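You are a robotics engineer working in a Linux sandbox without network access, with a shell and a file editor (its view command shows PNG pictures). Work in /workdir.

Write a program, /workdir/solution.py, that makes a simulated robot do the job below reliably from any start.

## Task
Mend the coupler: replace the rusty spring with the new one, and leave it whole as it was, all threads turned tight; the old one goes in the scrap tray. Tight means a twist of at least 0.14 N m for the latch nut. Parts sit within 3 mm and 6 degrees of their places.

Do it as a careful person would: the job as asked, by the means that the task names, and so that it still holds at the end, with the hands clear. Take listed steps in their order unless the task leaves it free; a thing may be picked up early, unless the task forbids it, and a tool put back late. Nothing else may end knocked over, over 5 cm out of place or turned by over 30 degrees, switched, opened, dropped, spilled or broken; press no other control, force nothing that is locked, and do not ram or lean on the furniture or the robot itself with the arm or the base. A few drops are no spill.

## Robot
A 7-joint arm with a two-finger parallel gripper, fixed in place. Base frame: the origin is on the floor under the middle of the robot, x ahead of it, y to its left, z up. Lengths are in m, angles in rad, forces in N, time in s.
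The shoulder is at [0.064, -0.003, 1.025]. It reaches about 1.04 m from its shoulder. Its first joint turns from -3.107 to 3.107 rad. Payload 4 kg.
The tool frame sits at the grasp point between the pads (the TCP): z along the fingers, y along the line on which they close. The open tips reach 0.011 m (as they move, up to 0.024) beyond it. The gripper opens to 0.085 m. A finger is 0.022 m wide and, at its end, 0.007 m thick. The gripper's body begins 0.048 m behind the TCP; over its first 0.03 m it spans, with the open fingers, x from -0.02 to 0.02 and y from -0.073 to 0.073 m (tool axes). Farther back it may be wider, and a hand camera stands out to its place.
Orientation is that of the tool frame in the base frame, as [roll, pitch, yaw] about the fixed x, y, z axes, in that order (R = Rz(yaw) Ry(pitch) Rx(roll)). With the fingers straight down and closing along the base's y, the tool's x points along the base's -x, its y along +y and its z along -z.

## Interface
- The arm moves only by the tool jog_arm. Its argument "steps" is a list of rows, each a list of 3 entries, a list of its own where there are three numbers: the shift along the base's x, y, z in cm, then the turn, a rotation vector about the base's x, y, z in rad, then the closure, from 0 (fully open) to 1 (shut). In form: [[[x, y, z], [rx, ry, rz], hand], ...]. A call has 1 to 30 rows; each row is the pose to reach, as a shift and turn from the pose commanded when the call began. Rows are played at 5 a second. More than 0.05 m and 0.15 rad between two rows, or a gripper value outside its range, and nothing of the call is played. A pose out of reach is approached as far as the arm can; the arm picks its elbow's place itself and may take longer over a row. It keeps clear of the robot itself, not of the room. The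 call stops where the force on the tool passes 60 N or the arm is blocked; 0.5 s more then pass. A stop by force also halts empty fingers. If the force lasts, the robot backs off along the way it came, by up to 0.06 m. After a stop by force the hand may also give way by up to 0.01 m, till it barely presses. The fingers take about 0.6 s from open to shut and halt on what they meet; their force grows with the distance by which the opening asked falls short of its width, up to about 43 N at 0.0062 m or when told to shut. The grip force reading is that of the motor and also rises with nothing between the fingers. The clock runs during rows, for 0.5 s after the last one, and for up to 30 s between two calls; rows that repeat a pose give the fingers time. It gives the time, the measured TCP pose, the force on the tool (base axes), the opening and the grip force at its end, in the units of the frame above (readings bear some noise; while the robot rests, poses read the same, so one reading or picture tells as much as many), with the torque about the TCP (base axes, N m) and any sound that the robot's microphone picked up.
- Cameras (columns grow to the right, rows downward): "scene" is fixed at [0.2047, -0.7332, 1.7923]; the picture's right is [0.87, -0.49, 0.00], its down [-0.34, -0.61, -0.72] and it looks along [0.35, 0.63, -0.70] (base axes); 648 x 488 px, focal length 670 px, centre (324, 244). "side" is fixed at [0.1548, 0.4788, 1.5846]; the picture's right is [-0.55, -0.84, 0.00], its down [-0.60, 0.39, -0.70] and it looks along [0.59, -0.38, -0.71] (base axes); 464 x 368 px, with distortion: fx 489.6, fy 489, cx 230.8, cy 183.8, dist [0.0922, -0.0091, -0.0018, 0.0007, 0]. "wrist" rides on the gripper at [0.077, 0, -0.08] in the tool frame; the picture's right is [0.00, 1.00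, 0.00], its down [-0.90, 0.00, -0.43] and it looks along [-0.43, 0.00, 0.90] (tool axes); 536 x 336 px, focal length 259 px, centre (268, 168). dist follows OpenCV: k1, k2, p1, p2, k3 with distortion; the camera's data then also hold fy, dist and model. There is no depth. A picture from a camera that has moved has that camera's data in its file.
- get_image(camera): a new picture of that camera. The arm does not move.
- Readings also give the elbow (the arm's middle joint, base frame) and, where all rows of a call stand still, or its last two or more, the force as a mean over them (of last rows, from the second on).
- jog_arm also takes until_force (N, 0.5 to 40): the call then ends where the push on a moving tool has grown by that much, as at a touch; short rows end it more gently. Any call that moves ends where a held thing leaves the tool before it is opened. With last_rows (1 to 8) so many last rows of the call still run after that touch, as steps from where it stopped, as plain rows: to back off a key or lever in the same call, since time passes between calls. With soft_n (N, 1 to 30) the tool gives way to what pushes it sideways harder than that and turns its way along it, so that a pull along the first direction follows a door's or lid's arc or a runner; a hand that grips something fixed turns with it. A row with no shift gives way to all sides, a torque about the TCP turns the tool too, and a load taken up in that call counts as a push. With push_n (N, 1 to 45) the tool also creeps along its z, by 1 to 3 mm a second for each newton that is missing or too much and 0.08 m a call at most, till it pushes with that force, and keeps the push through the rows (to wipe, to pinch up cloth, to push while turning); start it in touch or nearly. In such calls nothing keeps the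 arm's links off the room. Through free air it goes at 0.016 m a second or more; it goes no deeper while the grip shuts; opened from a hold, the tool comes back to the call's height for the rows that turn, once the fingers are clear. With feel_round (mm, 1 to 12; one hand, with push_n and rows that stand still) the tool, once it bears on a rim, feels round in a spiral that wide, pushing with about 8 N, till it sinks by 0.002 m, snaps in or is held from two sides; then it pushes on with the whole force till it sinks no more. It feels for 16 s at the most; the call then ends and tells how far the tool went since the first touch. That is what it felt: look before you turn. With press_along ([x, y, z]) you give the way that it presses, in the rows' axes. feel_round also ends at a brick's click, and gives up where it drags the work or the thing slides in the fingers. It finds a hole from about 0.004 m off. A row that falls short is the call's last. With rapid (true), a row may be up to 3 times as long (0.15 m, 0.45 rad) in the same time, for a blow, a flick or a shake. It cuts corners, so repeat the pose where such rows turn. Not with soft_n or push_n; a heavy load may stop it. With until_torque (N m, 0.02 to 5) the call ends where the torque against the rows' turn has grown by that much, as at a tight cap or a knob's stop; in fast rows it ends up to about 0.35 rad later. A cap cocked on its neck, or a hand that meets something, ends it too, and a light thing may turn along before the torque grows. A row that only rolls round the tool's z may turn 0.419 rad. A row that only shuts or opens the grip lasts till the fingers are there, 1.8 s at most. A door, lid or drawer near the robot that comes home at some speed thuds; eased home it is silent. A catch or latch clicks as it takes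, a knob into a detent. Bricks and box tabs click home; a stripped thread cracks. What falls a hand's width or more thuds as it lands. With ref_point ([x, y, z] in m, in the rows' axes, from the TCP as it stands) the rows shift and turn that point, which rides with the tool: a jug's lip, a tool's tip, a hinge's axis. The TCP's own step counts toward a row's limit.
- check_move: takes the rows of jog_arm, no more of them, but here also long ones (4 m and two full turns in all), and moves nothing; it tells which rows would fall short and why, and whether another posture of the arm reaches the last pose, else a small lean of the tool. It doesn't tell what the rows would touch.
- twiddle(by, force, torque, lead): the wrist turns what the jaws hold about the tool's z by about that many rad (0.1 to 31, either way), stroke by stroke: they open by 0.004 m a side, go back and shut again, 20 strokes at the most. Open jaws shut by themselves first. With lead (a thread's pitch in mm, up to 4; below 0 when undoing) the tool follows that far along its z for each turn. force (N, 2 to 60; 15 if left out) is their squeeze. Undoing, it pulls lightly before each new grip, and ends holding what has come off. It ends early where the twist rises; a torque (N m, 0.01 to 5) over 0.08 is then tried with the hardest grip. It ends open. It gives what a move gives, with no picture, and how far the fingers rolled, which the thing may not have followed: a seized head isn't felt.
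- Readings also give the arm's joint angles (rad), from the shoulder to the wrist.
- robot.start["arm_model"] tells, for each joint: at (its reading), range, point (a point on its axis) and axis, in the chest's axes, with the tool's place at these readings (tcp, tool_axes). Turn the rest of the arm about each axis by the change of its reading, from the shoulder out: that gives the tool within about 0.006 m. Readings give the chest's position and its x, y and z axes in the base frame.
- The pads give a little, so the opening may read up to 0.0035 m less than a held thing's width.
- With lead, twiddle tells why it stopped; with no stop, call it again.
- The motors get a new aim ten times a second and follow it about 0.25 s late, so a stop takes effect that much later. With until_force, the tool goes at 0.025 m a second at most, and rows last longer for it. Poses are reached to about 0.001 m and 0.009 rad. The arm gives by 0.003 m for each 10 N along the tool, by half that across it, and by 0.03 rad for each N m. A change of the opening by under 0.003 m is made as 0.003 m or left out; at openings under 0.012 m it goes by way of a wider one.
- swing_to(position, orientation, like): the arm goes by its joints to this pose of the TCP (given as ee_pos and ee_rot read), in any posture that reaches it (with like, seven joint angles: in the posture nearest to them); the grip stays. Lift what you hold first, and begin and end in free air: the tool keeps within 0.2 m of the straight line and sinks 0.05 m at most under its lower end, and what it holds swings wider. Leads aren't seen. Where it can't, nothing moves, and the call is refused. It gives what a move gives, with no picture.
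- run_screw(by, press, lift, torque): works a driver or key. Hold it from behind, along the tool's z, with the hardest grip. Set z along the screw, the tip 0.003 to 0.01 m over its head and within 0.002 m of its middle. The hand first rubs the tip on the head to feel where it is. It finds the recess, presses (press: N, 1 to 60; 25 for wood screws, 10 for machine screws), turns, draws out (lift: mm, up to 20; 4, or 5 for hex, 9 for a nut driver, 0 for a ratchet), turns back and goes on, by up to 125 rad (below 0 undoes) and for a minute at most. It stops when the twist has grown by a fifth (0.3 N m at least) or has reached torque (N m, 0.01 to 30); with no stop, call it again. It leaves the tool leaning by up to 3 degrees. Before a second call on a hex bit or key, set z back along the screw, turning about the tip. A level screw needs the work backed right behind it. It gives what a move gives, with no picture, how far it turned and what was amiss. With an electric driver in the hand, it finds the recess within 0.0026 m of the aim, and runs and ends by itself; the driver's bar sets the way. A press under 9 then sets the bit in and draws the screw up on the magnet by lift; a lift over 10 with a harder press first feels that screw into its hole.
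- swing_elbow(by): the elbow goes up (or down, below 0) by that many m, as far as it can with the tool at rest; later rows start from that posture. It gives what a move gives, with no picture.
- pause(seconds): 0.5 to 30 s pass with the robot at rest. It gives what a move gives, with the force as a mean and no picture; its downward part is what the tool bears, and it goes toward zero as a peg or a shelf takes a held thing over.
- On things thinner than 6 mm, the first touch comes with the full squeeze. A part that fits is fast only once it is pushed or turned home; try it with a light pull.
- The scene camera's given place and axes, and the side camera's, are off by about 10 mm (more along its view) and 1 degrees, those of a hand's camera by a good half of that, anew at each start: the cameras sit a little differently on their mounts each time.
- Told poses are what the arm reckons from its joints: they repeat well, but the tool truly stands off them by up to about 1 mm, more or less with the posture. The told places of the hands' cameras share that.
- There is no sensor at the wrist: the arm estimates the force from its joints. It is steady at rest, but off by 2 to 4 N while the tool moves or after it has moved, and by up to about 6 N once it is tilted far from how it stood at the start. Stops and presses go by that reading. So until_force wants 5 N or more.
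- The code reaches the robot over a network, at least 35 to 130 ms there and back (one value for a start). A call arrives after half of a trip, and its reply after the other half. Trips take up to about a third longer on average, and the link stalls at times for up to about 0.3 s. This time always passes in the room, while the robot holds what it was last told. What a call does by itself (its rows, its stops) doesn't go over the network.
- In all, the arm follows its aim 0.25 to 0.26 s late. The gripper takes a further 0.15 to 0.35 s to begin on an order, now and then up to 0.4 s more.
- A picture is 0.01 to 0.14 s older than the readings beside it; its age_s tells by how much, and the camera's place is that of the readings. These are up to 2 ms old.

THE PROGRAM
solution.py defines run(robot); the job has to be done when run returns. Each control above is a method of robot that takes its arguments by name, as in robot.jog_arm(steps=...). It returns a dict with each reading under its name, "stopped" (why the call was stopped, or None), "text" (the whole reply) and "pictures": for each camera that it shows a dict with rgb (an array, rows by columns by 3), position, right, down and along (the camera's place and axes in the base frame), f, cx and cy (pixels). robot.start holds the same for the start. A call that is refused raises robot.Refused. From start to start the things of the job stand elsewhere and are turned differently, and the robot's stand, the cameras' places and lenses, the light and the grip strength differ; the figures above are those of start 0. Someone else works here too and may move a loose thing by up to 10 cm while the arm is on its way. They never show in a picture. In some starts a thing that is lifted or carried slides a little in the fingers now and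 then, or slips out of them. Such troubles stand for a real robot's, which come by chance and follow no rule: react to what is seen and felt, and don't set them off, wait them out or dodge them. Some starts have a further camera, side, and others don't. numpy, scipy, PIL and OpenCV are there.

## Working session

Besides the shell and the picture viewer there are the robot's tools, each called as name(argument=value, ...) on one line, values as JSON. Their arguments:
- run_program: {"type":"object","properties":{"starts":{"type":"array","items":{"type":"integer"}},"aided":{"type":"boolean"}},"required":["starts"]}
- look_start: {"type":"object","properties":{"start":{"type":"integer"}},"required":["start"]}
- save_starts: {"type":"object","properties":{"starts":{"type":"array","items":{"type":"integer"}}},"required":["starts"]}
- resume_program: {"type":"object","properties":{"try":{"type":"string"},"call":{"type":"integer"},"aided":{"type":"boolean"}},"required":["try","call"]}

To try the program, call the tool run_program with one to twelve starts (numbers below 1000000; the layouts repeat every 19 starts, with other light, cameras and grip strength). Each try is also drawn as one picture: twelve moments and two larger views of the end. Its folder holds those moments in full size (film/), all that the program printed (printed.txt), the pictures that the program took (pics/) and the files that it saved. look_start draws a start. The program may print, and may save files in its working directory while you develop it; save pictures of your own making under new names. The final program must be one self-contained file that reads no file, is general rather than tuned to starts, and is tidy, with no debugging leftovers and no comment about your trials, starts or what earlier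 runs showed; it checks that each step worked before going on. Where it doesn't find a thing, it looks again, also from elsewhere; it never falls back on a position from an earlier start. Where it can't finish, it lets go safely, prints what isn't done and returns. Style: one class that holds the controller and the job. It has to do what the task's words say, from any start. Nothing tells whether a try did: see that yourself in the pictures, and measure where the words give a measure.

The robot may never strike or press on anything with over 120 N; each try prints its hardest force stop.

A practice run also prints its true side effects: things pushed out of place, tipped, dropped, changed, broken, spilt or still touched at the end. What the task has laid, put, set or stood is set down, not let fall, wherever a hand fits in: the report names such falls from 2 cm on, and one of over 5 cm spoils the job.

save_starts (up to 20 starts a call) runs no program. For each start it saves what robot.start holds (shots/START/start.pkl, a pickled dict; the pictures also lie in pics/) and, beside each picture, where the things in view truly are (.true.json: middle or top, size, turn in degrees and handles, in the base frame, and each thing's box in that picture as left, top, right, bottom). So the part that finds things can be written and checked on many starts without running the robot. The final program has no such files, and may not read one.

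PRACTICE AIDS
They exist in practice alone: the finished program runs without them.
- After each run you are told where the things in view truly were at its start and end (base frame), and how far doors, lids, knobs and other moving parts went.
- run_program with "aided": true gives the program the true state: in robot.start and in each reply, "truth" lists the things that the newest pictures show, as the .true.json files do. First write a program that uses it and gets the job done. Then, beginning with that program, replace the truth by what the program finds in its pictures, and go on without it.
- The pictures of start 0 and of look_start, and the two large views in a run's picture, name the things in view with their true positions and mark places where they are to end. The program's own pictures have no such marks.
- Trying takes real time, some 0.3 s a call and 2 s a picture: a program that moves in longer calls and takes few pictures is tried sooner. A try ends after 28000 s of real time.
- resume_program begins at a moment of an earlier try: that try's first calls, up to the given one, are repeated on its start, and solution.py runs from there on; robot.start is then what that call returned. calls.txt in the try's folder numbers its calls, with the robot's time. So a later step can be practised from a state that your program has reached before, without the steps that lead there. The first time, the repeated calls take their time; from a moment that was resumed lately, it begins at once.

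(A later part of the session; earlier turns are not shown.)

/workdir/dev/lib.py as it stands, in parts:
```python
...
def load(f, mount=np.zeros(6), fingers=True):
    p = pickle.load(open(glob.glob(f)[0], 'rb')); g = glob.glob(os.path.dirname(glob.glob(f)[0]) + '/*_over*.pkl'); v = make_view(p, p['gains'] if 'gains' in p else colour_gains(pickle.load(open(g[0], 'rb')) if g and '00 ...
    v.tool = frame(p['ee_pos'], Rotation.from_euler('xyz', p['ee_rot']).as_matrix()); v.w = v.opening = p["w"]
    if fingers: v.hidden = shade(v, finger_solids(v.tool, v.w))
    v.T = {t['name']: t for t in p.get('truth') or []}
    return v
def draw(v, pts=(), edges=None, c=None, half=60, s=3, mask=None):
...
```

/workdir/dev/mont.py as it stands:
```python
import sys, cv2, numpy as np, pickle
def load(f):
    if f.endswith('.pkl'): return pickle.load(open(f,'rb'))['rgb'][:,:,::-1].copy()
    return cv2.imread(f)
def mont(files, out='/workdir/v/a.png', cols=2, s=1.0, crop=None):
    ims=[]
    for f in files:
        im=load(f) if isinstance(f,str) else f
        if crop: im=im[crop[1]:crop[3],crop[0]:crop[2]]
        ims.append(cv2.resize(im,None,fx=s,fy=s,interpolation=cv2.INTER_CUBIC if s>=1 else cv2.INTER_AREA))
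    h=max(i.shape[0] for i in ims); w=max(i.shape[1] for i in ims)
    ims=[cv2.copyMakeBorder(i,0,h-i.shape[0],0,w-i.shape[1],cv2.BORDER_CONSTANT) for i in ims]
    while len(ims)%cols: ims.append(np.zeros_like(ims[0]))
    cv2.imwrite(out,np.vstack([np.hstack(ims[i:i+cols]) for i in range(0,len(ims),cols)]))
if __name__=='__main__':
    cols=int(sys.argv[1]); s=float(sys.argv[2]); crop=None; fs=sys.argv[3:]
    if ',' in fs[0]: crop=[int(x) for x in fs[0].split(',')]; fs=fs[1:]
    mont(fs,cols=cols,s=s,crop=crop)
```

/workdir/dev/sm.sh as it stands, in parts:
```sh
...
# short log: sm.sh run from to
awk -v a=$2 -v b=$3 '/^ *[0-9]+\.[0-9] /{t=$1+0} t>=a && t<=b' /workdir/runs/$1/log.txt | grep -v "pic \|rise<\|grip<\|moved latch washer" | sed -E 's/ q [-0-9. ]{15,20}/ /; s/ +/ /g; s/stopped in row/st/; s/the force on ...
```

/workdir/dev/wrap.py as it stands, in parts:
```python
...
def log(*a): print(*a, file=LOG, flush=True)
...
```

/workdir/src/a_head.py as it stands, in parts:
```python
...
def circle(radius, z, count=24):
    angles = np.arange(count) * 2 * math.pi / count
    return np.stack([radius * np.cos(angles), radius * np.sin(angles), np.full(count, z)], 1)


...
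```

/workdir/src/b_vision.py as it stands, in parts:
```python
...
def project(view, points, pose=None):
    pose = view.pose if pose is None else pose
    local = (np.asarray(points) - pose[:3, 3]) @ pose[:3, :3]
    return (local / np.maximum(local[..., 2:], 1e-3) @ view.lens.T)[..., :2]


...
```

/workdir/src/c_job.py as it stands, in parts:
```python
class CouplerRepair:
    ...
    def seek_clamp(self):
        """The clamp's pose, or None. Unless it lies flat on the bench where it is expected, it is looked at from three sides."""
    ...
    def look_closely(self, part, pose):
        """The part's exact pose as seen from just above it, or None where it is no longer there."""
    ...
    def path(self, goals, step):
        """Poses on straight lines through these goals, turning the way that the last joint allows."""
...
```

```bash
cd /workdir && for d in runs/*/; do if [ -f $d/log.txt ]; then awk -v d=$d '/INJECT/{inj=NR} /left the tool|it has left|slipped out/{ if (NR-inj>6 || !inj) print d, NR, substr($0,1,150)}' $d/log.txt; fi; done | sed -E 's/ +/ /g' | head -50; grep -l "slipped" runs/*/printed.txt | head -30
```

```text
runs/005_start11/ 9 washer lifted t 318.1 p [0.654, -0.0576, 0.8684] F [0.2, 0.7, -1.2] w 0.0259 ff 0.1 stopped in row 3: the held thing left the tool; the commande 
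runs/009_start38/ 65 231.4 set_down<put_aside [653.6 151.9 895.3] az 107 lean 1 F [-1.1, -0.8, -0.4] w 0.0 q3 -0.33 q7 1.45 stopped in row 11: the held thing left the to
runs/009_start38/ 66 !! the nut slipped out of the fingers
runs/009_start44/ 59 235.7 set_down<put_aside [593. -46.1 898. ] az 134 lean 0 F [0.0, -0.2, 0.4] w 0.0 q3 -0.57 q7 2.12 stopped in row 6: the held thing left the tool;
runs/009_start44/ 60 !! the nut slipped out of the fingers
runs/010_start38/ 175 !! the nut slipped out of the fingers
runs/010_start38/ 176 !! the nut slipped out of the fingers
runs/011_start44/ 80 89.6 cycle [ 744.4 -113.4 888.6] az 74 lean 1 F [-0.4, -0.2, 0.9] w 0.0 q -0.2 0.2 1.5 1.4 stopped in row 4: the held thing left the tool; th IN [
runs/011_start44/ 81 !! the new spring slipped out of the fingers
runs/011_start58/ 204 266.9 set_down<put_aside [ 642.3 -588. 906.7] az -156 lean 35 F [-0.8, 0.4, -0.7] w 0.0 q 0.4 -0.9 1.0 -1.5 stopped in row 14: the held thing left
runs/011_start58/ 205 !! the new spring slipped out of the fingers
runs/013_start44/ 47 259.7 set_down<put_aside [ 677. -103.1 896.6] az 44 lean 0 F [-0.4, -0.1, 0.0] w 0.0 q -0.2 0.2 1.3 0.8 stopped in row 5: the held thing left the 
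runs/013_start44/ 48 !! the clamp slipped out of the fingers
runs/016_start3/ 11 264.3 lift_off [466.5 514.2 890.8] az 51 lean 0 F [-1.2, -1.1, 1.7] w 0.0 q -0.0 0.0 1.4 -0.0 stopped in row 5: the held thing left the tool; th IN 
runs/016_start3/ 12 !! the washer slipped out of the fingers
runs/017_start3/ 10 261.3 trial [465.9 514.3 866.1] az 141 lean 0 F [0.3, -2.0, 0.1] w 29.1/0N q -0.4 0.3 1.3 1.4 stopped in row 3: the held thing left the tool; th
runs/017_start3/ 23 InterruptedError: the arm was held up (stopped in row 3: the held thing left the tool; the commanded pose is now the measured one)
runs/018_start3/ 14 263.5 trial [466. 514.1 868.4] az 140 lean 0 F [0.0, -1.0, 0.4] w 18.7/0N q -0.4 0.3 1.3 1.4 stopped in row 4: the held thing left the tool; th
runs/018_start3/ 59 298.0 trial [466.9 513.9 864.2] az 50 lean 0 F [-0.3, -1.0, -0.5] w 28.9/0N q -0.1 0.1 1.3 -0.0 stopped in row 6: the held thing left the tool; th
runs/019_start3/ 10 263.2 lift_off [466.5 514.7 882.5] az 51 lean 0 F [-0.8, -1.6, 0.0] w 29.9/2N q -0.0 0.0 1.4 -0.0 stopped in row 3: the held thing left the tool; th
runs/019_start3/ 24 raise InterruptedError(f"the {part} slipped out of the fingers")
runs/019_start3/ 25 InterruptedError: the washer slipped out of the fingers
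runs/020_start3/ 24 282.7 trial [151.6 619. 782.7] az 118 lean 0 F [0.2, -1.9, 0.8] w 28.9/1N q -0.3 0.3 1.1 0.5 stopped in row 3: the held thing left the tool; th
runs/020_start3/ 32 288.9 trial [155.6 621.4 781.9] az 118 lean 0 F [-0.2, -0.6, 0.9] w 22.4/0N q -0.3 0.3 1.1 0.5 stopped in row 3: the held thing left the tool; th
runs/020_start3/ 41 294.9 trial [155.3 621.6 784.8] az 118 lean 0 F [0.7, -1.9, -0.2] w 0.0/22N q -0.3 0.3 1.1 0.5 stopped in row 3: the held thing left the tool; th
runs/020_start3/ 50 302.7 trial [146.8 620.2 781.9] az 118 lean 0 F [0.1, -1.5, 0.9] w 26.0/0N q -0.3 0.3 1.1 0.5 stopped in row 4: the held thing left the tool; th
runs/020_start3/ 60 310.7 trial [150.6 621.2 781.7] az 119 lean 0 F [-0.5, -1.8, -0.1] w 0.0/23N q -0.3 0.3 1.1 0.5 stopped in row 4: the held thing left the tool; th
runs/021_start3/ 31 292.5 grip<pinch [150.1 617.8 777.7] az 118 lean 0 F [0.6, -0.7, 1.9] w 28.3/0.4N q -0.3 0.3 1.0 0.5 stopped in row 1: the held thing left the tool;
runs/021_start3/ 94 358.6 grip<pinch [149.7 619. 779.1] az -152 lean 0 F [0.6, -1.8, 0.7] w 28.1/0.0N q -0.7 0.7 1.1 1.8 stopped in row 1: the held thing left the tool
runs/022_start3/ 41 292.7 pinch_washer<pick [465.4 514. 875.7] az 140 lean 0 F [-0.1, -0.5, -0.4] w 28.9/0.1N q -0.4 0.3 1.4 1.4 stopped in row 3: the held thing left 
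runs/024_start2/ 48 262.6 set_down<put_aside [564.9 409.2 897.2] az 63 lean 0 F [-0.1, 1.9, 0.6] w 0.0/18.4N q -0.1 0.1 1.4 0.4 stopped in row 6: the held thing left th
runs/024_start2/ 49 !! the clamp slipped out of the fingers
runs/024_start44/ 136 369.4 put_on_stud<put_on_stud [ 734.2 -148.1 896.9] az 73 lean 0 F [0.9, 1.5, 0.8] w 0.0/19.1N q -0.3 0.3 1.6 1.4 stopped in row 6: the held thing 
runs/024_start44/ 137 !! the nut slipped out of the fingers
runs/026_start108/ 67 308.4 lift_off<take_from_stud [638.9 235.1 896.8] az 91 lean 0 F [0.9, -1.5, 0.8] w 27.5/1.8N q -0.3 0.2 1.3 1.1 stopped in row 3: the held thing le
runs/026_start108/ 68 !! the clamp slipped out of the fingers
runs/027_start102/ 173 Trying again, since the nut slipped out of the fingers.
runs/027_start111/ 317 Trying again, since the nut slipped out of the fingers.
runs/027_start111/ 318 Trying again, since the clamp slipped out of the fingers.
runs/027_start111/ 319 Trying again, since the clamp slipped out of the fingers.
runs/027_start112/ 530 Trying again, since the clamp slipped out of the fingers.
runs/027_start112/ 532 Trying again, since the nut slipped out of the fingers.
runs/027_start112/ 533 Trying again, since the nut slipped out of the fingers.
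runs/027_start112/ 534 Trying again, since the clamp slipped out of the fingers.
runs/027_start113/ 563 Trying again, since the nut slipped out of the fingers.
runs/027_start113/ 564 Trying again, since the clamp slipped out of the fingers.
runs/027_start113/ 565 Trying again, since the clamp slipped out of the fingers.
runs/027_start113/ 567 Trying again, since the nut slipped out of the fingers.
runs/027_start113/ 568 Trying again, since the new spring slipped out of the fingers.
runs/027_start113/ 569 Trying again, since the nut slipped out of the fingers.
runs/009_start38/printed.txt
runs/009_start44/printed.txt
runs/011_start44/printed.txt
runs/011_start58/printed.txt
runs/013_start44/printed.txt
runs/019_start3/printed.txt
runs/024_start2/printed.txt
runs/024_start44/printed.txt
runs/024_start66/printed.txt
runs/026_start108/printed.txt
runs/026_start109/printed.txt
runs/029_start37/printed.txt
runs/029_start38/printed.txt
```

```bash
cd /workdir && sed -n '80,260p' runs/032_start28/log.txt | grep -v "rise<\|grip<\|look_at\|seek<\|pic \|seek_clamp<\|overview<" | sed -E 's/ q [-0-9. ]{15,20}/ /; s/ +/ /g; s/stopped in row/st/; s/the force on the tool changed by/F/; s/array//' | sed -E 's/(sight [a-z ]+[0-9.]+ \[[^]]*\] up-?[0-9]).*true/\1 true/' | awk '/sight/{if(s++>2) next} !/sight/{s=0} {print}' | cut -c1-140
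```

```text
!! INJECT clamp [23.5 23.9 40.4]
 moved latch washer [0.477, 0.478, 0.888] -> [0.45, 0.52, 0.791] -162.0 0
 298.9 set_down<put_aside [384.5 515.6 897. ] az 112 lean 0 F [1.4, 1.0, 0.9] w 39.8/0.0N IN [-74.6 53.1 88.4] 90
 300.0 set_down<put_aside [384.4 515.5 897. ] az 112 lean 0 F [1.4, 1.0, 0.9] w 0.0/26.9N IN [-74.6 53.3 88.4] 90
!! the clamp slipped out of the fingers
 clamp err [-0.3 0.4 7.8] tilt 89/90 yaw -91/89
 settle clamp [-15.5 17.2 -39.4] yaw 157.0
== scrap_old_spring
 clamp err [ 0.7 -0.7 3.3] tilt 90/90 yaw 89/89
 settle clamp [ 5.4 20.2 -44.7] yaw -23.4
 plan az 67 tilt -0.00 side -0 room 7.5
 323.6 take<gather [462.5 470. 894.4] az 179 lean 3 F [0.6, -1.2, 0.4] w 76.0/0.1N 
 close clamp [ 0.7 -0.7 3.3]
 plan az 67 tilt -0.00 side -0 room 7.5
 325.8 pick<take [462.7 469.8 894.6] az 178 lean 3 F [0.7, -1.2, 0.3] w 65.9/0.0N 
 328.6 pick<take [463.3 466.6 844.1] az 179 lean 3 F [-1.2, 0.2, 1.0] w 65.9/0.1N 
!! INJECT clamp [-4.2 17.7 65.3]
 moved latch washer [0.45, 0.52, 0.791] -> [0.449, 0.524, 0.792] -162.0 0
 336.6 set_down<put_aside [456.2 470.9 922.6] az 173 lean 4 F [0.2, -0.2, -0.3] w 57.3/0.0N IN [ 4.2 35.9 101.7] 87
 338.2 set_down<put_aside [456.1 471. 922.1] az 173 lean 4 F [0.4, -0.2, 0.2] w 0.0/23.8N IN [ 4.2 35.8 101.2] 87
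!! the clamp slipped out of the fingers
 clamp err [ 0.3 -2. 1.2] tilt 88/87 yaw -48/121
 settle clamp [ 24.3 3.1 -27. ] yaw -159.7
 clamp err [ 0.5 -1.8 1. ] tilt 88/87 yaw -48/121
 settle clamp [ 24.5 3. -27.2] yaw -159.6
 plan az -19 tilt -0.00 side -0 room 2.6
 359.4 take<gather [461.5 499.5 893.9] az 93 lean 2 F [1.0, -0.1, -1.0] w 32.8/0.0N 
 close clamp [ 0.5 -1.8 1. ]
 plan az -19 tilt -0.00 side -0 room 2.6
 361.4 pick<take [461.8 499.5 894.6] az 93 lean 2 F [0.9, -0.8, -0.7] w 22.6/0.1N 
 364.1 pick<take [460.7 499.4 844. ] az 93 lean 2 F [-0.1, 0.7, 1.9] w 22.6/0.0N 
 368.4 set_down<put_aside [313.1 546.2 831.3] az 112 lean 3 F [-0.2, 0.5, -0.6] w 12.1/33.7N IN [ 2.3 -0.7 24.2] 89
 370.2 set_down<put_aside [313.2 546.4 804.7] az 112 lean 3 F [0.6, 1.0, 0.6] w 12.1/33.5N IN [ 2.2 -0.8 24.6] 89
 372.1 feel_down<set_down [313.2 547.1 792.6] az 112 lean 3 F [0.3, 0.9, 1.7] w 12.1/33.7N st 7: F IN [ 1.6 -1.1 24.6] 89
 clamp err [ 0.8 -0.5 2.1] tilt 90/90 yaw 159/21
 settle clamp [126.6 132.8 -77.9] yaw 46.8
 clamp err [ 0.7 -0.4 2.5] tilt 90/90 yaw 111/21
 settle clamp [126.6 120.8 -77.5] yaw -0.9
 plan az -0 tilt 0.00 side 0 room 22.1
 392.3 take<gather [312. 547.7 835.6] az 112 lean 0 F [0.4, -0.1, -0.2] w 32.8/0.0N 
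 close clamp [ 0.7 -0.4 2.5]
 plan az -0 tilt 0.00 side 0 room 22.1
 395.8 pick<take [313.3 547.8 834.7] az 111 lean 0 F [0.4, -0.2, -0.3] w 22.6/0.0N 
 398.4 pick<take [312.1 547.3 788.7] az 111 lean 0 F [0.0, 0.7, 1.1] w 22.6/0.1N 
 402.9 set_down<put_aside [205.5 590. 826.3] az 112 lean 0 F [-0.6, 0.4, -0.5] w 12.1/33.7N IN [ 0.1 -0.5 21.3] 91
 404.8 set_down<put_aside [205.7 589.1 800.5] az 112 lean 0 F [0.0, 0.4, 0.3] w 12.1/34.0N IN [ 0.1 -0.7 21.5] 90
 406.8 feel_down<set_down [205.8 589.8 789. ] az 112 lean 0 F [-0.1, -0.2, 0.5] w 12.1/34.1N st 7: F IN [ 0.4 -0.7 21. ] 90
 clamp err [1. 0. 1.7] tilt 90/90 yaw 124/22
 settle clamp [205.9 216. -78.3] yaw 12.5
 clamp err [ 0.9 -0.4 1.7] tilt 90/90 yaw 129/22
 settle clamp [205.7 216.2 -78.4] yaw 17.2
 plan az 0 tilt -0.00 side 0 room 38.4
 426.8 take<gather [205. 589.7 833.7] az 112 lean 0 F [-0.2, -0.1, 0.8] w 33.5/0.1N 
 close clamp [ 0.9 -0.4 1.7]
 plan az 0 tilt -0.00 side 0 room 38.4
 430.5 pick<take [205.1 589.8 834.1] az 112 lean 0 F [-0.2, -0.2, 0.9] w 23.8/0.1N 
 433.1 pick<take [206. 589.7 788.1] az 112 lean 0 F [-0.2, 0.5, 2.1] w 23.8/0.0N 
 435.6 set_down<put_aside [205.7 589.6 828.2] az 112 lean 0 F [0.4, -0.2, -0.3] w 12.1/33.8N IN [ 0.6 -0.6 21.2] 90
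 437.4 set_down<put_aside [205.4 588.9 800.6] az 112 lean 0 F [0.4, 0.0, -0.2] w 12.1/33.9N IN [ 0.2 -0.4 20.6] 90
 439.4 feel_down<set_down [205.7 589.9 788.3] az 112 lean 0 F [-0.5, 1.3, 1.0] w 12.1/33.3N st 7: F IN [ 0.4 -0.6 20.3] 90
 clamp err [ 0.7 -0.1 2.1] tilt 90/90 yaw 123/119
 settle clamp [206. 216.3 -78. ] yaw 10.6
 clamp err [0.5 0. 2.4] tilt 90/90 yaw 115/119
 settle clamp [206.1 216.4 -77.6] yaw 2.8
 plan az 0 tilt -0.00 side 0 room 38.3
 458.9 take<gather [205.6 590. 834.7] az 112 lean 0 F [0.0, 0.2, -0.7] w 32.8/0.1N 
 close clamp [0.5 0. 2.4]
 plan az 0 tilt -0.00 side 0 room 38.3
 462.4 pick<take [205.6 590. 835. ] az 112 lean 0 F [-0.1, 0.2, -0.7] w 22.6/0.0N 
 464.9 pick<take [205.2 590.4 789.5] az 112 lean 0 F [0.0, 0.7, 1.2] w 22.6/0.1N 
 469.8 set_down<put_aside [325.5 529.8 827.3] az 112 lean 0 F [0.9, 0.8, -0.3] w 12.1/34.3N IN [ 0.3 -0.4 22.3] 90
 471.7 set_down<put_aside [325.4 529.7 801.1] az 112 lean 0 F [-0.1, 0.8, 0.4] w 12.1/34.0N IN [ 0.4 -0.2 21.1] 90
```

```bash
cd /workdir && sed -n '470,572p' runs/032_start25/log.txt | grep -v "rise<\|grip<\|look_at\|seek<\|pic \|seek_clamp<\|overview<" | sed -E 's/ q [-0-9. ]{15,20}/ /; s/ +/ /g; s/stopped in row/st/; s/the force on the tool changed by/F/; s/array//' | sed -E 's/(sight [a-z ]+[0-9.]+ \[[^]]*\] up-?[0-9]).*true/\1 true/' | awk '/sight/{if(s++>2) next} !/sight/{s=0} {print}' | cut -c1-140; ls runs/032_start25/*.pkl | tail -22 | xargs -n1 basename | tr '\n' ' '; cat dev/lib.py
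```

```text
 sight washer 0.29 [-16.1 18.3 -65.5] up1 true (([ -22.3, -132.4, -114.6]), 180)
 sight washer 0.45 [-66.4 -0.1 -55. ] up1 true (([ -22.3, -132.4, -114.6]), 180)
 sight washer 0.55 [-65. -1.9 -55. ] up1 true (([ -22.3, -132.4, -114.6]), 180)
 clamp err [-0.7 -1.5 -2.4] tilt 0/174 yaw 21/20
 settle clamp [ -29.1 -155.5 -117. ] yaw -52.7
 plan az -53 tilt 0.10 side 0 room 42.6
 771.9 take<gather [ 763.6 -178.6 789.4] az 21 lean 6 F [-1.1, 0.7, -1.4] w 58.8/0.1N 
 close clamp False
 clamp err [-0.3 -1.3 -2.4] tilt 0/174 yaw 21/20
 settle clamp [ -28.7 -155.8 -117. ] yaw -52.2
 plan az -52 tilt 0.10 side -0 room 42.8
 778.2 take<gather [ 764. -178.6 789.7] az 21 lean 6 F [1.2, 0.2, 0.4] w 58.8/0.0N 
 close clamp False
 clamp err [-0.5 -1.6 -2.4] tilt 0/174 yaw 21/20
 settle clamp [ -29. -155.7 -117. ] yaw -52.2
 plan az -52 tilt 0.10 side 0 room 42.7
 784.3 take<gather [ 763.5 -178.4 789.3] az 21 lean 6 F [0.8, -0.4, 0.8] w 58.8/0.0N 
 close clamp False
 clamp err [-0.4 -1.4 -2.4] tilt 0/174 yaw 21/20
 settle clamp [ -28.8 -155.7 -117. ] yaw -52.5
 plan az -53 tilt 0.10 side -0 room 42.7
 790.5 take<gather [ 762.7 -178.5 789.4] az 21 lean 6 F [1.2, -0.6, 0.0] w 58.8/0.0N 
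 close clamp False
 clamp err [-0.4 -1.7 -2.4] tilt 0/174 yaw 21/20
 settle clamp [ -29.1 -155.8 -117. ] yaw -52.4
 plan az -52 tilt 0.10 side -0 room 42.8
 796.6 take<gather [ 763.7 -179.3 789.6] az 21 lean 6 F [0.6, 0.7, 0.7] w 58.8/0.1N 
 close clamp False
 clamp err [-0.5 -1.4 -2.4] tilt 0/174 yaw 21/20
 settle clamp [ -28.9 -155.7 -117. ] yaw -52.5
 plan az -53 tilt 0.10 side -0 room 42.7
 803.0 take<gather [ 763.4 -178.9 788.9] az 21 lean 6 F [0.9, -0.2, -0.7] w 58.8/0.1N 
 close clamp False
 clamp err [-0.2 -1.5 -2.4] tilt 0/174 yaw 21/20
 settle clamp [ -28.9 -156. -117. ] yaw -52.4
 plan az -52 tilt 0.10 side 0 room 42.9
 809.1 take<gather [ 763.8 -178.8 788.4] az 21 lean 6 F [0.5, 1.7, 0.8] w 58.8/0.1N 
 close clamp False
 clamp err [-0.7 -1.8 -2.4] tilt 0/174 yaw 21/20
 settle clamp [ -29.3 -155.6 -117. ] yaw -52.3
 plan az -52 tilt 0.10 side 0 room 42.7
 815.3 take<gather [ 763.6 -179.1 789.6] az 21 lean 6 F [0.9, -0.4, 0.2] w 58.8/0.0N 
 close clamp False
~~~~~~~~~~^^^^^^
 File "solution.py", line 1907, in persist
 return super().persist(step, *a, **k)
 ~~~~~~~~~~~~~~~^^^^^^^^^^^^^^^
 File "solution.py", line 1810, in persist
 r = super().persist(step, *a, **k)
 File "solution.py", line 893, in persist
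 return step()
 File "solution.py", line 1001, in assemble
 self.gather()
 ~~~~~~~~~~~^^
 File "solution.py", line 1105, in gather
 self.take("clamp")
 ~~~~~~~~~^^^^^^^^^
 File "solution.py", line 1133, in take
 raise LookupError(f"the {part} could not be got at")
073_seek.pkl 074_seek.pkl 075_overview.pkl 076_overview.pkl 077_overview.pkl 078_seek.pkl 079_seek_clamp.pkl 080_look_closely.pkl 081_seek_clamp.pkl 082_look_closely.pkl 083_seek_clamp.pkl 084_look_closely.pkl 085_seek_clamp.pkl 086_look_closely.pkl 087_seek_clamp.pkl 088_look_closely.pkl 089_seek_clamp.pkl 090_look_closely.pkl 091_seek_clamp.pkl 092_look_closely.pkl 093_seek_clamp.pkl 094_look_closely.pkl import os, glob, pickle, json, sys
sys.path.insert(0,'/workdir/dev')
for _f in sorted(glob.glob('/workdir/src/[ab]*.py')): exec(compile(open(_f).read(), _f, 'exec'))
from mont import mont
np.set_printoptions(precision=2, suppress=True, linewidth=200)
def load(f, mount=np.zeros(6), fingers=True):
    p = pickle.load(open(glob.glob(f)[0], 'rb')); g = glob.glob(os.path.dirname(glob.glob(f)[0]) + '/*_over*.pkl'); v = make_view(p, p['gains'] if 'gains' in p else colour_gains(pickle.load(open(g[0], 'rb')) if g and '006' in f else p)); v.raw = p; v.told = p.get('told', v.pose); v.pose = nudge(v.told, p.get('mount', mount) if not np.any(mount) else mount)
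    v.tool = frame(p['ee_pos'], Rotation.from_euler('xyz', p['ee_rot']).as_matrix()); v.w = v.opening = p["w"]
    if fingers: v.hidden = shade(v, finger_solids(v.tool, v.w))
    v.T = {t['name']: t for t in p.get('truth') or []}
    return v
def draw(v, pts=(), edges=None, c=None, half=60, s=3, mask=None):
    im = np.clip(v.rgb, 0, 255).astype(np.uint8)[:, :, ::-1].copy()
    if mask is not None: im[mask > 0] = im[mask > 0] * 0.6 + np.array([0, 60, 0])
    if c is None: c = np.mean(pts, 0)
    if half is None: x0 = y0 = 0
    else:
        x0, y0 = int(np.clip(c[0] - half, 0, im.shape[1] - 2 * half)), int(np.clip(c[1] - half, 0, im.shape[0] - 2 * half)); im = im[y0:y0 + 2 * half, x0:x0 + 2 * half]
    im = cv2.resize(im, None, fx=s, fy=s, interpolation=cv2.INTER_CUBIC)
    for P, col in ((pts, (0, 0, 255)), (edges.pixels if edges is not None else [], (0, 255, 0))):
        for q in P: cv2.circle(im, (int((q[0] - x0 + .5) * s), int((q[1] - y0 + .5) * s)), 1, col, -1)
    return im
```

```bash
cd /workdir && cat dev/mont.py && cat > dev/t40.py <<'E'
exec(open('/workdir/dev/lib.py').read())
ims=[]
for f in ('runs/032_start25/052*','runs/032_start25/055*','runs/032_start25/080*'):
    v=load(f); c=project(v,v.T['ball clamp']['centre']) if 'ball clamp' in v.T else (268,168)
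    ims.append(draw(v,c=c,half=70,s=3))
for f,n in (('runs/032_start31/020*','latch washer'),('runs/032_start31/021*','latch washer')):
    v=load(f); c=project(v,[0.344,-0.579,0.801]); ims.append(draw(v,c=c,half=70,s=3))
import glob
f=sorted(glob.glob('runs/032_start28/*seek_clamp.pkl'))
for g in f[-1:]:
    v=load(g); c=project(v,v.T['ball clamp']['centre']); ims.append(draw(v,c=c,half=70,s=3))
cv2.imwrite('v/a.png',np.vstack([np.hstack(ims[:3]),np.hstack(ims[3:])]))
E
python3 dev/t40.py
```

```text
import sys, cv2, numpy as np, pickle
def load(f):
    if f.endswith('.pkl'): return pickle.load(open(f,'rb'))['rgb'][:,:,::-1].copy()
    return cv2.imread(f)
def mont(files, out='/workdir/v/a.png', cols=2, s=1.0, crop=None):
    ims=[]
    for f in files:
        im=load(f) if isinstance(f,str) else f
        if crop: im=im[crop[1]:crop[3],crop[0]:crop[2]]
        ims.append(cv2.resize(im,None,fx=s,fy=s,interpolation=cv2.INTER_CUBIC if s>=1 else cv2.INTER_AREA))
    h=max(i.shape[0] for i in ims); w=max(i.shape[1] for i in ims)
    ims=[cv2.copyMakeBorder(i,0,h-i.shape[0],0,w-i.shape[1],cv2.BORDER_CONSTANT) for i in ims]
    while len(ims)%cols: ims.append(np.zeros_like(ims[0]))
    cv2.imwrite(out,np.vstack([np.hstack(ims[i:i+cols]) for i in range(0,len(ims),cols)]))
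if __name__=='__main__':
    cols=int(sys.argv[1]); s=float(sys.argv[2]); crop=None; fs=sys.argv[3:]
    if ',' in fs[0]: crop=[int(x) for x in fs[0].split(',')]; fs=fs[1:]
    mont(fs,cols=cols,s=s,crop=crop)
```

View /workdir/v/a.png

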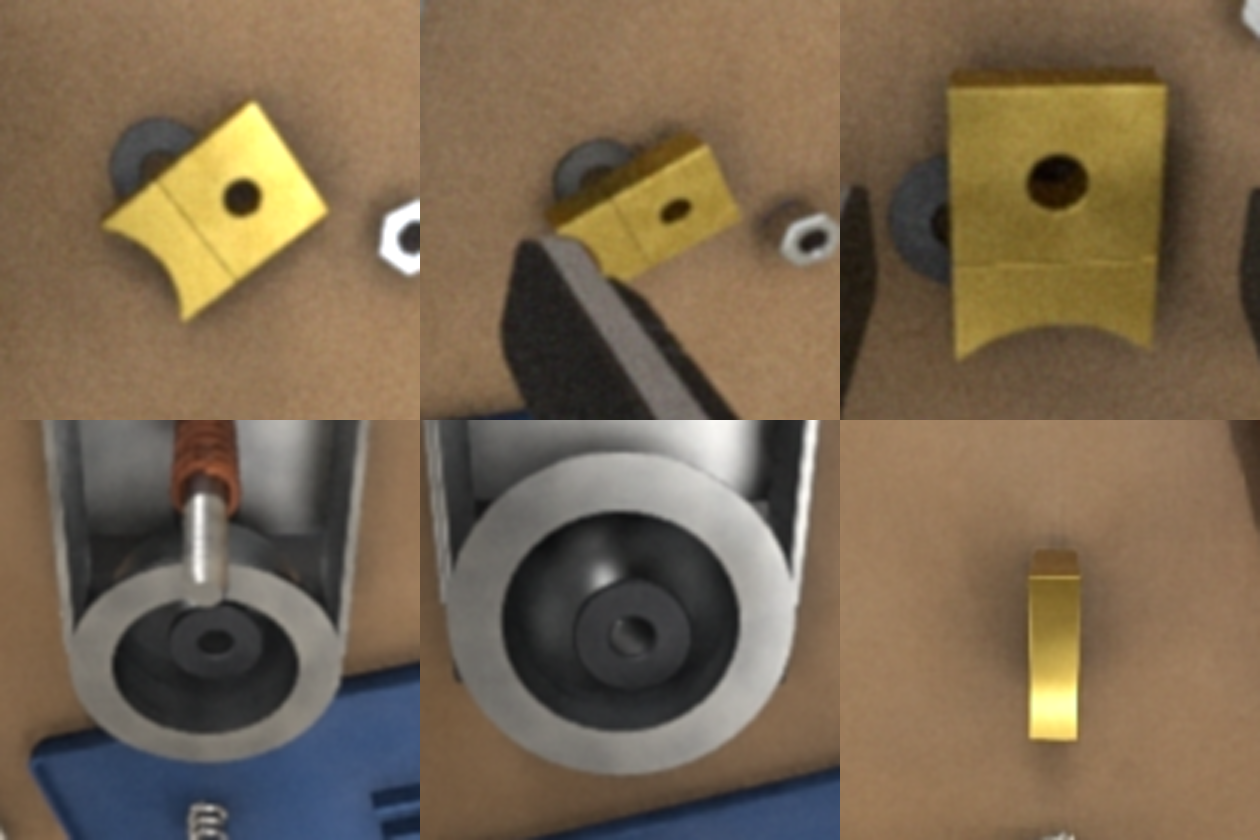

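```bash
cd /workdir && grep -n "INJECT" runs/032_start20/log.txt; n=$(grep -n "INJECT nut 20 22" runs/032_start20/log.txt | cut -d: -f1); sed -n "$n,\$p" runs/032_start20/log.txt | grep -v "rise<\|grip<\|look_at\|seek<\|pic \|seek_clamp<\|overview<" | sed -E 's/ q [-0-9. ]{15,20}/ /; s/ +/ /g; s/stopped in row/st/; s/the force on the tool changed by/F/; s/array//' | sed -E 's/(sight [a-z ]+[0-9.]+ \[[^]]*\] up-?[0-9]).*true/\1 true/' | awk '/sight/{if(s++>1) next} !/sight/{s=0} {print}' | cut -c1-140 | head -60
```

```text
87:!! INJECT nut -4 27 0
119:!! INJECT nut -20 -26 0
179:!! INJECT nut 8 -22 1
212:!! INJECT nut -30 22 0.5sed: -e expression #1, char 1: unknown command: ','
```

```bash
cd /workdir && cat > dev/g.sh <<'E'
#!/bin/bash
# g.sh run firstline lastline
sed -n "$2,$3p" /workdir/runs/$1/log.txt | grep -v "rise<\|grip<\|look_at\|seek<\|pic \|seek_clamp<\|overview<\|<put_aside" | sed -E 's/ q [-0-9. ]{15,20}/ /; s/ +/ /g; s/stopped in row/st/; s/the force on the tool changed by/F/; s/array//' | sed -E 's/(sight [a-z ]+[0-9.]+ \[[^]]*\] up-?[0-9]).*true/\1 true/' | awk '/sight/{if(s++>1) next} !/sight/{s=0} {print}' | cut -c1-${W:-135}
E
chmod +x dev/g.sh; dev/g.sh 032_start20 212 '$' | head -70
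```

```text
!! INJECT nut -30 22 0.5
 468.1 drop<<lambda> [ 408.7 -459.2 897.3] az 69 lean 0 F [1.0, -0.5, 2.3] w 18.7/42.6N IN [ 1.6 0.8 16.3] 178
 468.8 drop<<lambda> [ 409. -459.3 881.9] az 68 lean 0 F [1.0, -0.8, 0.6] w 18.7/43.0N IN [ 1.6 0.5 16.9] 178
 471.3 drop<<lambda> [ 408.8 -459.3 881.9] az 68 lean 0 F [1.0, -0.7, 0.4] w 0.0/34.4N IN [ -57.4 -119. 131.9] 90
!! the nut slipped out of the fingers
== gather
 sight nut 0.49 [-36.8 4.2 -10.4] up-1 true (([-137.5, 99.2, -106.7]), 90)
 sight nut 0.64 [-142.4 102.7 -107.5] up0 true (([-137.5, 99.2, -106.7]), 90)
 settle nut [-139.4 106.4 -107.5] yaw 5.2
== drop
 sight nut 0.58 [-138.4 99.5 -107.5] up0 true (([-137.5, 99.2, -106.7]), 90)
 settle nut [-139.1 106.5 -107.5] yaw 5.2
 plan az -85 tilt 0.00 side 0 room 15.5
 498.0 take<drop [ 276.4 -469. 796.4] az -45 lean 0 F [-0.2, 0.3, 2.3] w 43.2/0.1N 
 close nut [-1.5 1. -0.8]
 plan az -85 tilt 0.00 side 0 room 15.5
 499.7 pick<take [ 275.4 -468.2 796.7] az -45 lean 0 F [0.0, -0.8, 1.7] w 33.1/0.1N 
 501.6 pick<take [ 275.6 -467.8 775. ] az -45 lean 0 F [0.7, -0.7, 2.5] w 32.9/0.2N st 7: F
 503.1 pick<take [ 275.4 -468.1 774.1] az -45 lean 0 F [-0.9, -0.7, 2.2] w 33.1/0.2N st 4: F
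!! the fingers met something on the way to the nut
 sight nut 0.65 [-138.3 99.1 -107.5] up0 true (([-137.5, 99.2, -106.7]), 90)
 settle nut [-138.9 106. -107.5] yaw 5.2
 plan az -85 tilt 0.00 side 0 room 15.5
 515.8 take<drop [ 276. -468.9 795.9] az -45 lean 0 F [-0.4, -0.8, 2.1] w 42.0/0.2N 
 close nut [-2. 0.8 -0.8]
 plan az -85 tilt 0.00 side 0 room 15.5
 517.0 pick<take [ 275. -468.1 796.4] az -45 lean 0 F [0.9, -0.7, 1.4] w 32.9/0.1N 
 519.0 pick<take [ 275. -468.6 774.5] az -45 lean 0 F [-0.6, -1.0, 3.4] w 33.1/0.0N st 7: F
 520.5 pick<take [ 274.9 -468.2 774. ] az -45 lean 1 F [-0.5, -0.7, 3.3] w 32.9/0.0N st 4: F
!! the fingers met something on the way to the nut
 sight nut 0.69 [-138.6 100.2 -107.5] up0 true (([-137.5, 99.2, -106.7]), 90)
 settle nut [-139.3 107.1 -107.5] yaw 5.2
 plan az -85 tilt 0.00 side 0 room 15.5
 533.0 take<drop [ 275.7 -468.6 795.8] az -45 lean 0 F [-0.5, -1.7, 0.4] w 42.0/0.0N 
 close nut [-2. 0.5 -0.8]
 plan az -85 tilt 0.00 side 0 room 15.5
 534.1 pick<take [ 275.1 -468.3 796.4] az -45 lean 0 F [-0.6, -0.6, 1.1] w 32.9/0.1N 
 536.1 pick<take [ 275.1 -468.9 774.9] az -45 lean 0 F [1.5, -0.8, 2.7] w 32.9/0.0N st 7: F
 537.5 pick<take [ 275.2 -468.8 774.6] az -45 lean 0 F [1.4, -0.4, 3.9] w 32.9/0.0N st 4: F
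!! the fingers met something on the way to the nut
 sight nut 0.46 [-328.3 85.6 -102.4] up-1 true (([-137.5, 99.2, -106.7]), 90)
 sight nut 0.28 [-239.7 35.7 -103.5] up0 true (([-137.5, 99.2, -106.7]), 90)
 settle nut [-159. -126.1 -103.5] yaw -174.8
 plan az 95 tilt -0.42 side 3 room 27.9
 600.4 take<drop [ 388.1 -657.3 896.4] az -127 lean 18 F [-1.1, -2.6, 1.1] w 42.8/0.0N 
 604.6 take<drop [ 396.6 -647.2 801. ] az 135 lean 24 F [-0.8, -2.2, 0.8] w 42.8/0.1N 
 close nut False
 sight nut 0.51 [-147. 61.4 -107.5] up0 true (([-137.5, 99.2, -106.7]), 90)
 sight nut 0.30 [-15.1 28.6 -24.5] up0 true (([-137.5, 99.2, -106.7]), 90)
 settle nut [-160.1 -126.9 -103.5] yaw -174.8
 plan az 95 tilt -0.42 side 3 room 29.1
 675.6 take<drop [ 374.9 -623.9 897. ] az -118 lean 14 F [-1.5, -2.0, 1.8] w 43.2/0.1N 
 680.4 take<drop [ 396.1 -648.5 800.6] az 135 lean 24 F [-0.9, -2.0, 0.1] w 43.2/0.0N 
 close nut False
 sight nut 0.56 [-147.7 62.4 -107.5] up0 true (([-137.5, 99.2, -106.7]), 90)
 sight nut 0.32 [-239.5 37.2 -103.5] up0 true (([-137.5, 99.2, -106.7]), 90)
 settle nut [-299.2 -132.8 -103.5] yaw -174.8
 plan az 95 tilt -0.42 side 3 room 73.8
 759.1 take<drop [ 290.4 -746.7 896.7] az -127 lean 21 F [-0.9, -1.1, 1.4] w 43.2/0.0N 
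 764.0 take<drop [ 293.4 -742.5 801.5] az 135 lean 24 F [-1.5, -1.3, 0.8] w 43.2/0.0N 
 close nut False
 sight nut 0.83 [-421.2 67.7 -106.4] up-1 true (([-137.5, 99.2, -106.7]), 90)
 sight nut 0.61 [-405.1 188.5 -107.5] up0 true (([-137.5, 99.2, -106.7]), 90)
 settle nut [-298.4 -132.2 -103.5] yaw -174.8
 plan az 95 tilt -0.42 side 3 room 73.8
 848.8 take<drop [ 217.8 -719.9 897. ] az -118 lean 14 F [-1.6, -0.7, 1.2] w 42.8/0.1N 
 853.5 take<drop [ 293.2 -741. 799.9] az 135 lean 24 F [0.1, -1.9, 1.4] w 42.8/0.0N 
 close nut False
 sight nut 0.58 [-387.6 13.8 -106.4] up-1 true (([-137.5, 99.2, -106.7]), 90)
 sight nut 0.31 [ 27.4 -15.7 -24.5] up0 true (([-137.5, 99.2, -106.7]), 90)
```

```bash
cd /workdir && ls runs/032_start20/*look_closely.pkl | tail -8 | xargs -n1 basename | tr '\n' ' '; cat > dev/t41.py <<'E'
exec(open('/workdir/dev/lib.py').read())
fs=sorted(glob.glob('runs/032_start20/*look_closely.pkl'))
f=[g for g in fs if abs(pickle.load(open(g,'rb'))['ee_pos'][0]-0.276)<0.003][0]
v=load(f); ims=[draw(v,pts=[project(v,[0.277,-0.469,0.75])],half=None,s=1.2)]
k=int(os.path.basename(f)[:3]); v=load('runs/032_start20/%03d*'%(k-1)); ims.append(draw(v,pts=[project(v,[0.277,-0.469,0.75])],half=None,s=1.2))
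st=pickle.load(open('runs/032_start20/state.pk','rb')); ch=st['chart']
im=np.dstack([np.clip(ch.depth*3000+128,0,255),np.clip(ch.room*4000,0,255),(ch.depth>0)*255]).astype(np.uint8)
c=((np.array([0.277,-0.469])-ch.points[0,0,:2])/ch.pixel).astype(int); cv2.circle(im,tuple(int(x) for x in c),2,(255,255,255),-1)
im=cv2.resize(im[c[1]-50:c[1]+50,c[0]-50:c[0]+50][::-1],None,fx=4,fy=4,interpolation=cv2.INTER_NEAREST); ims.append(im)
v=load('runs/032_start20/000*'); ims.append(draw(v,pts=[project(v,[0.277,-0.469,0.75])],half=None,s=1.2))
mont(ims,cols=2)
E
python3 dev/t41.py
```

```text
029_look_closely.pkl 035_look_closely.pkl 037_look_closely.pkl 039_look_closely.pkl 053_look_closely.pkl 068_look_closely.pkl 085_look_closely.pkl 103_look_closely.pkl 
```

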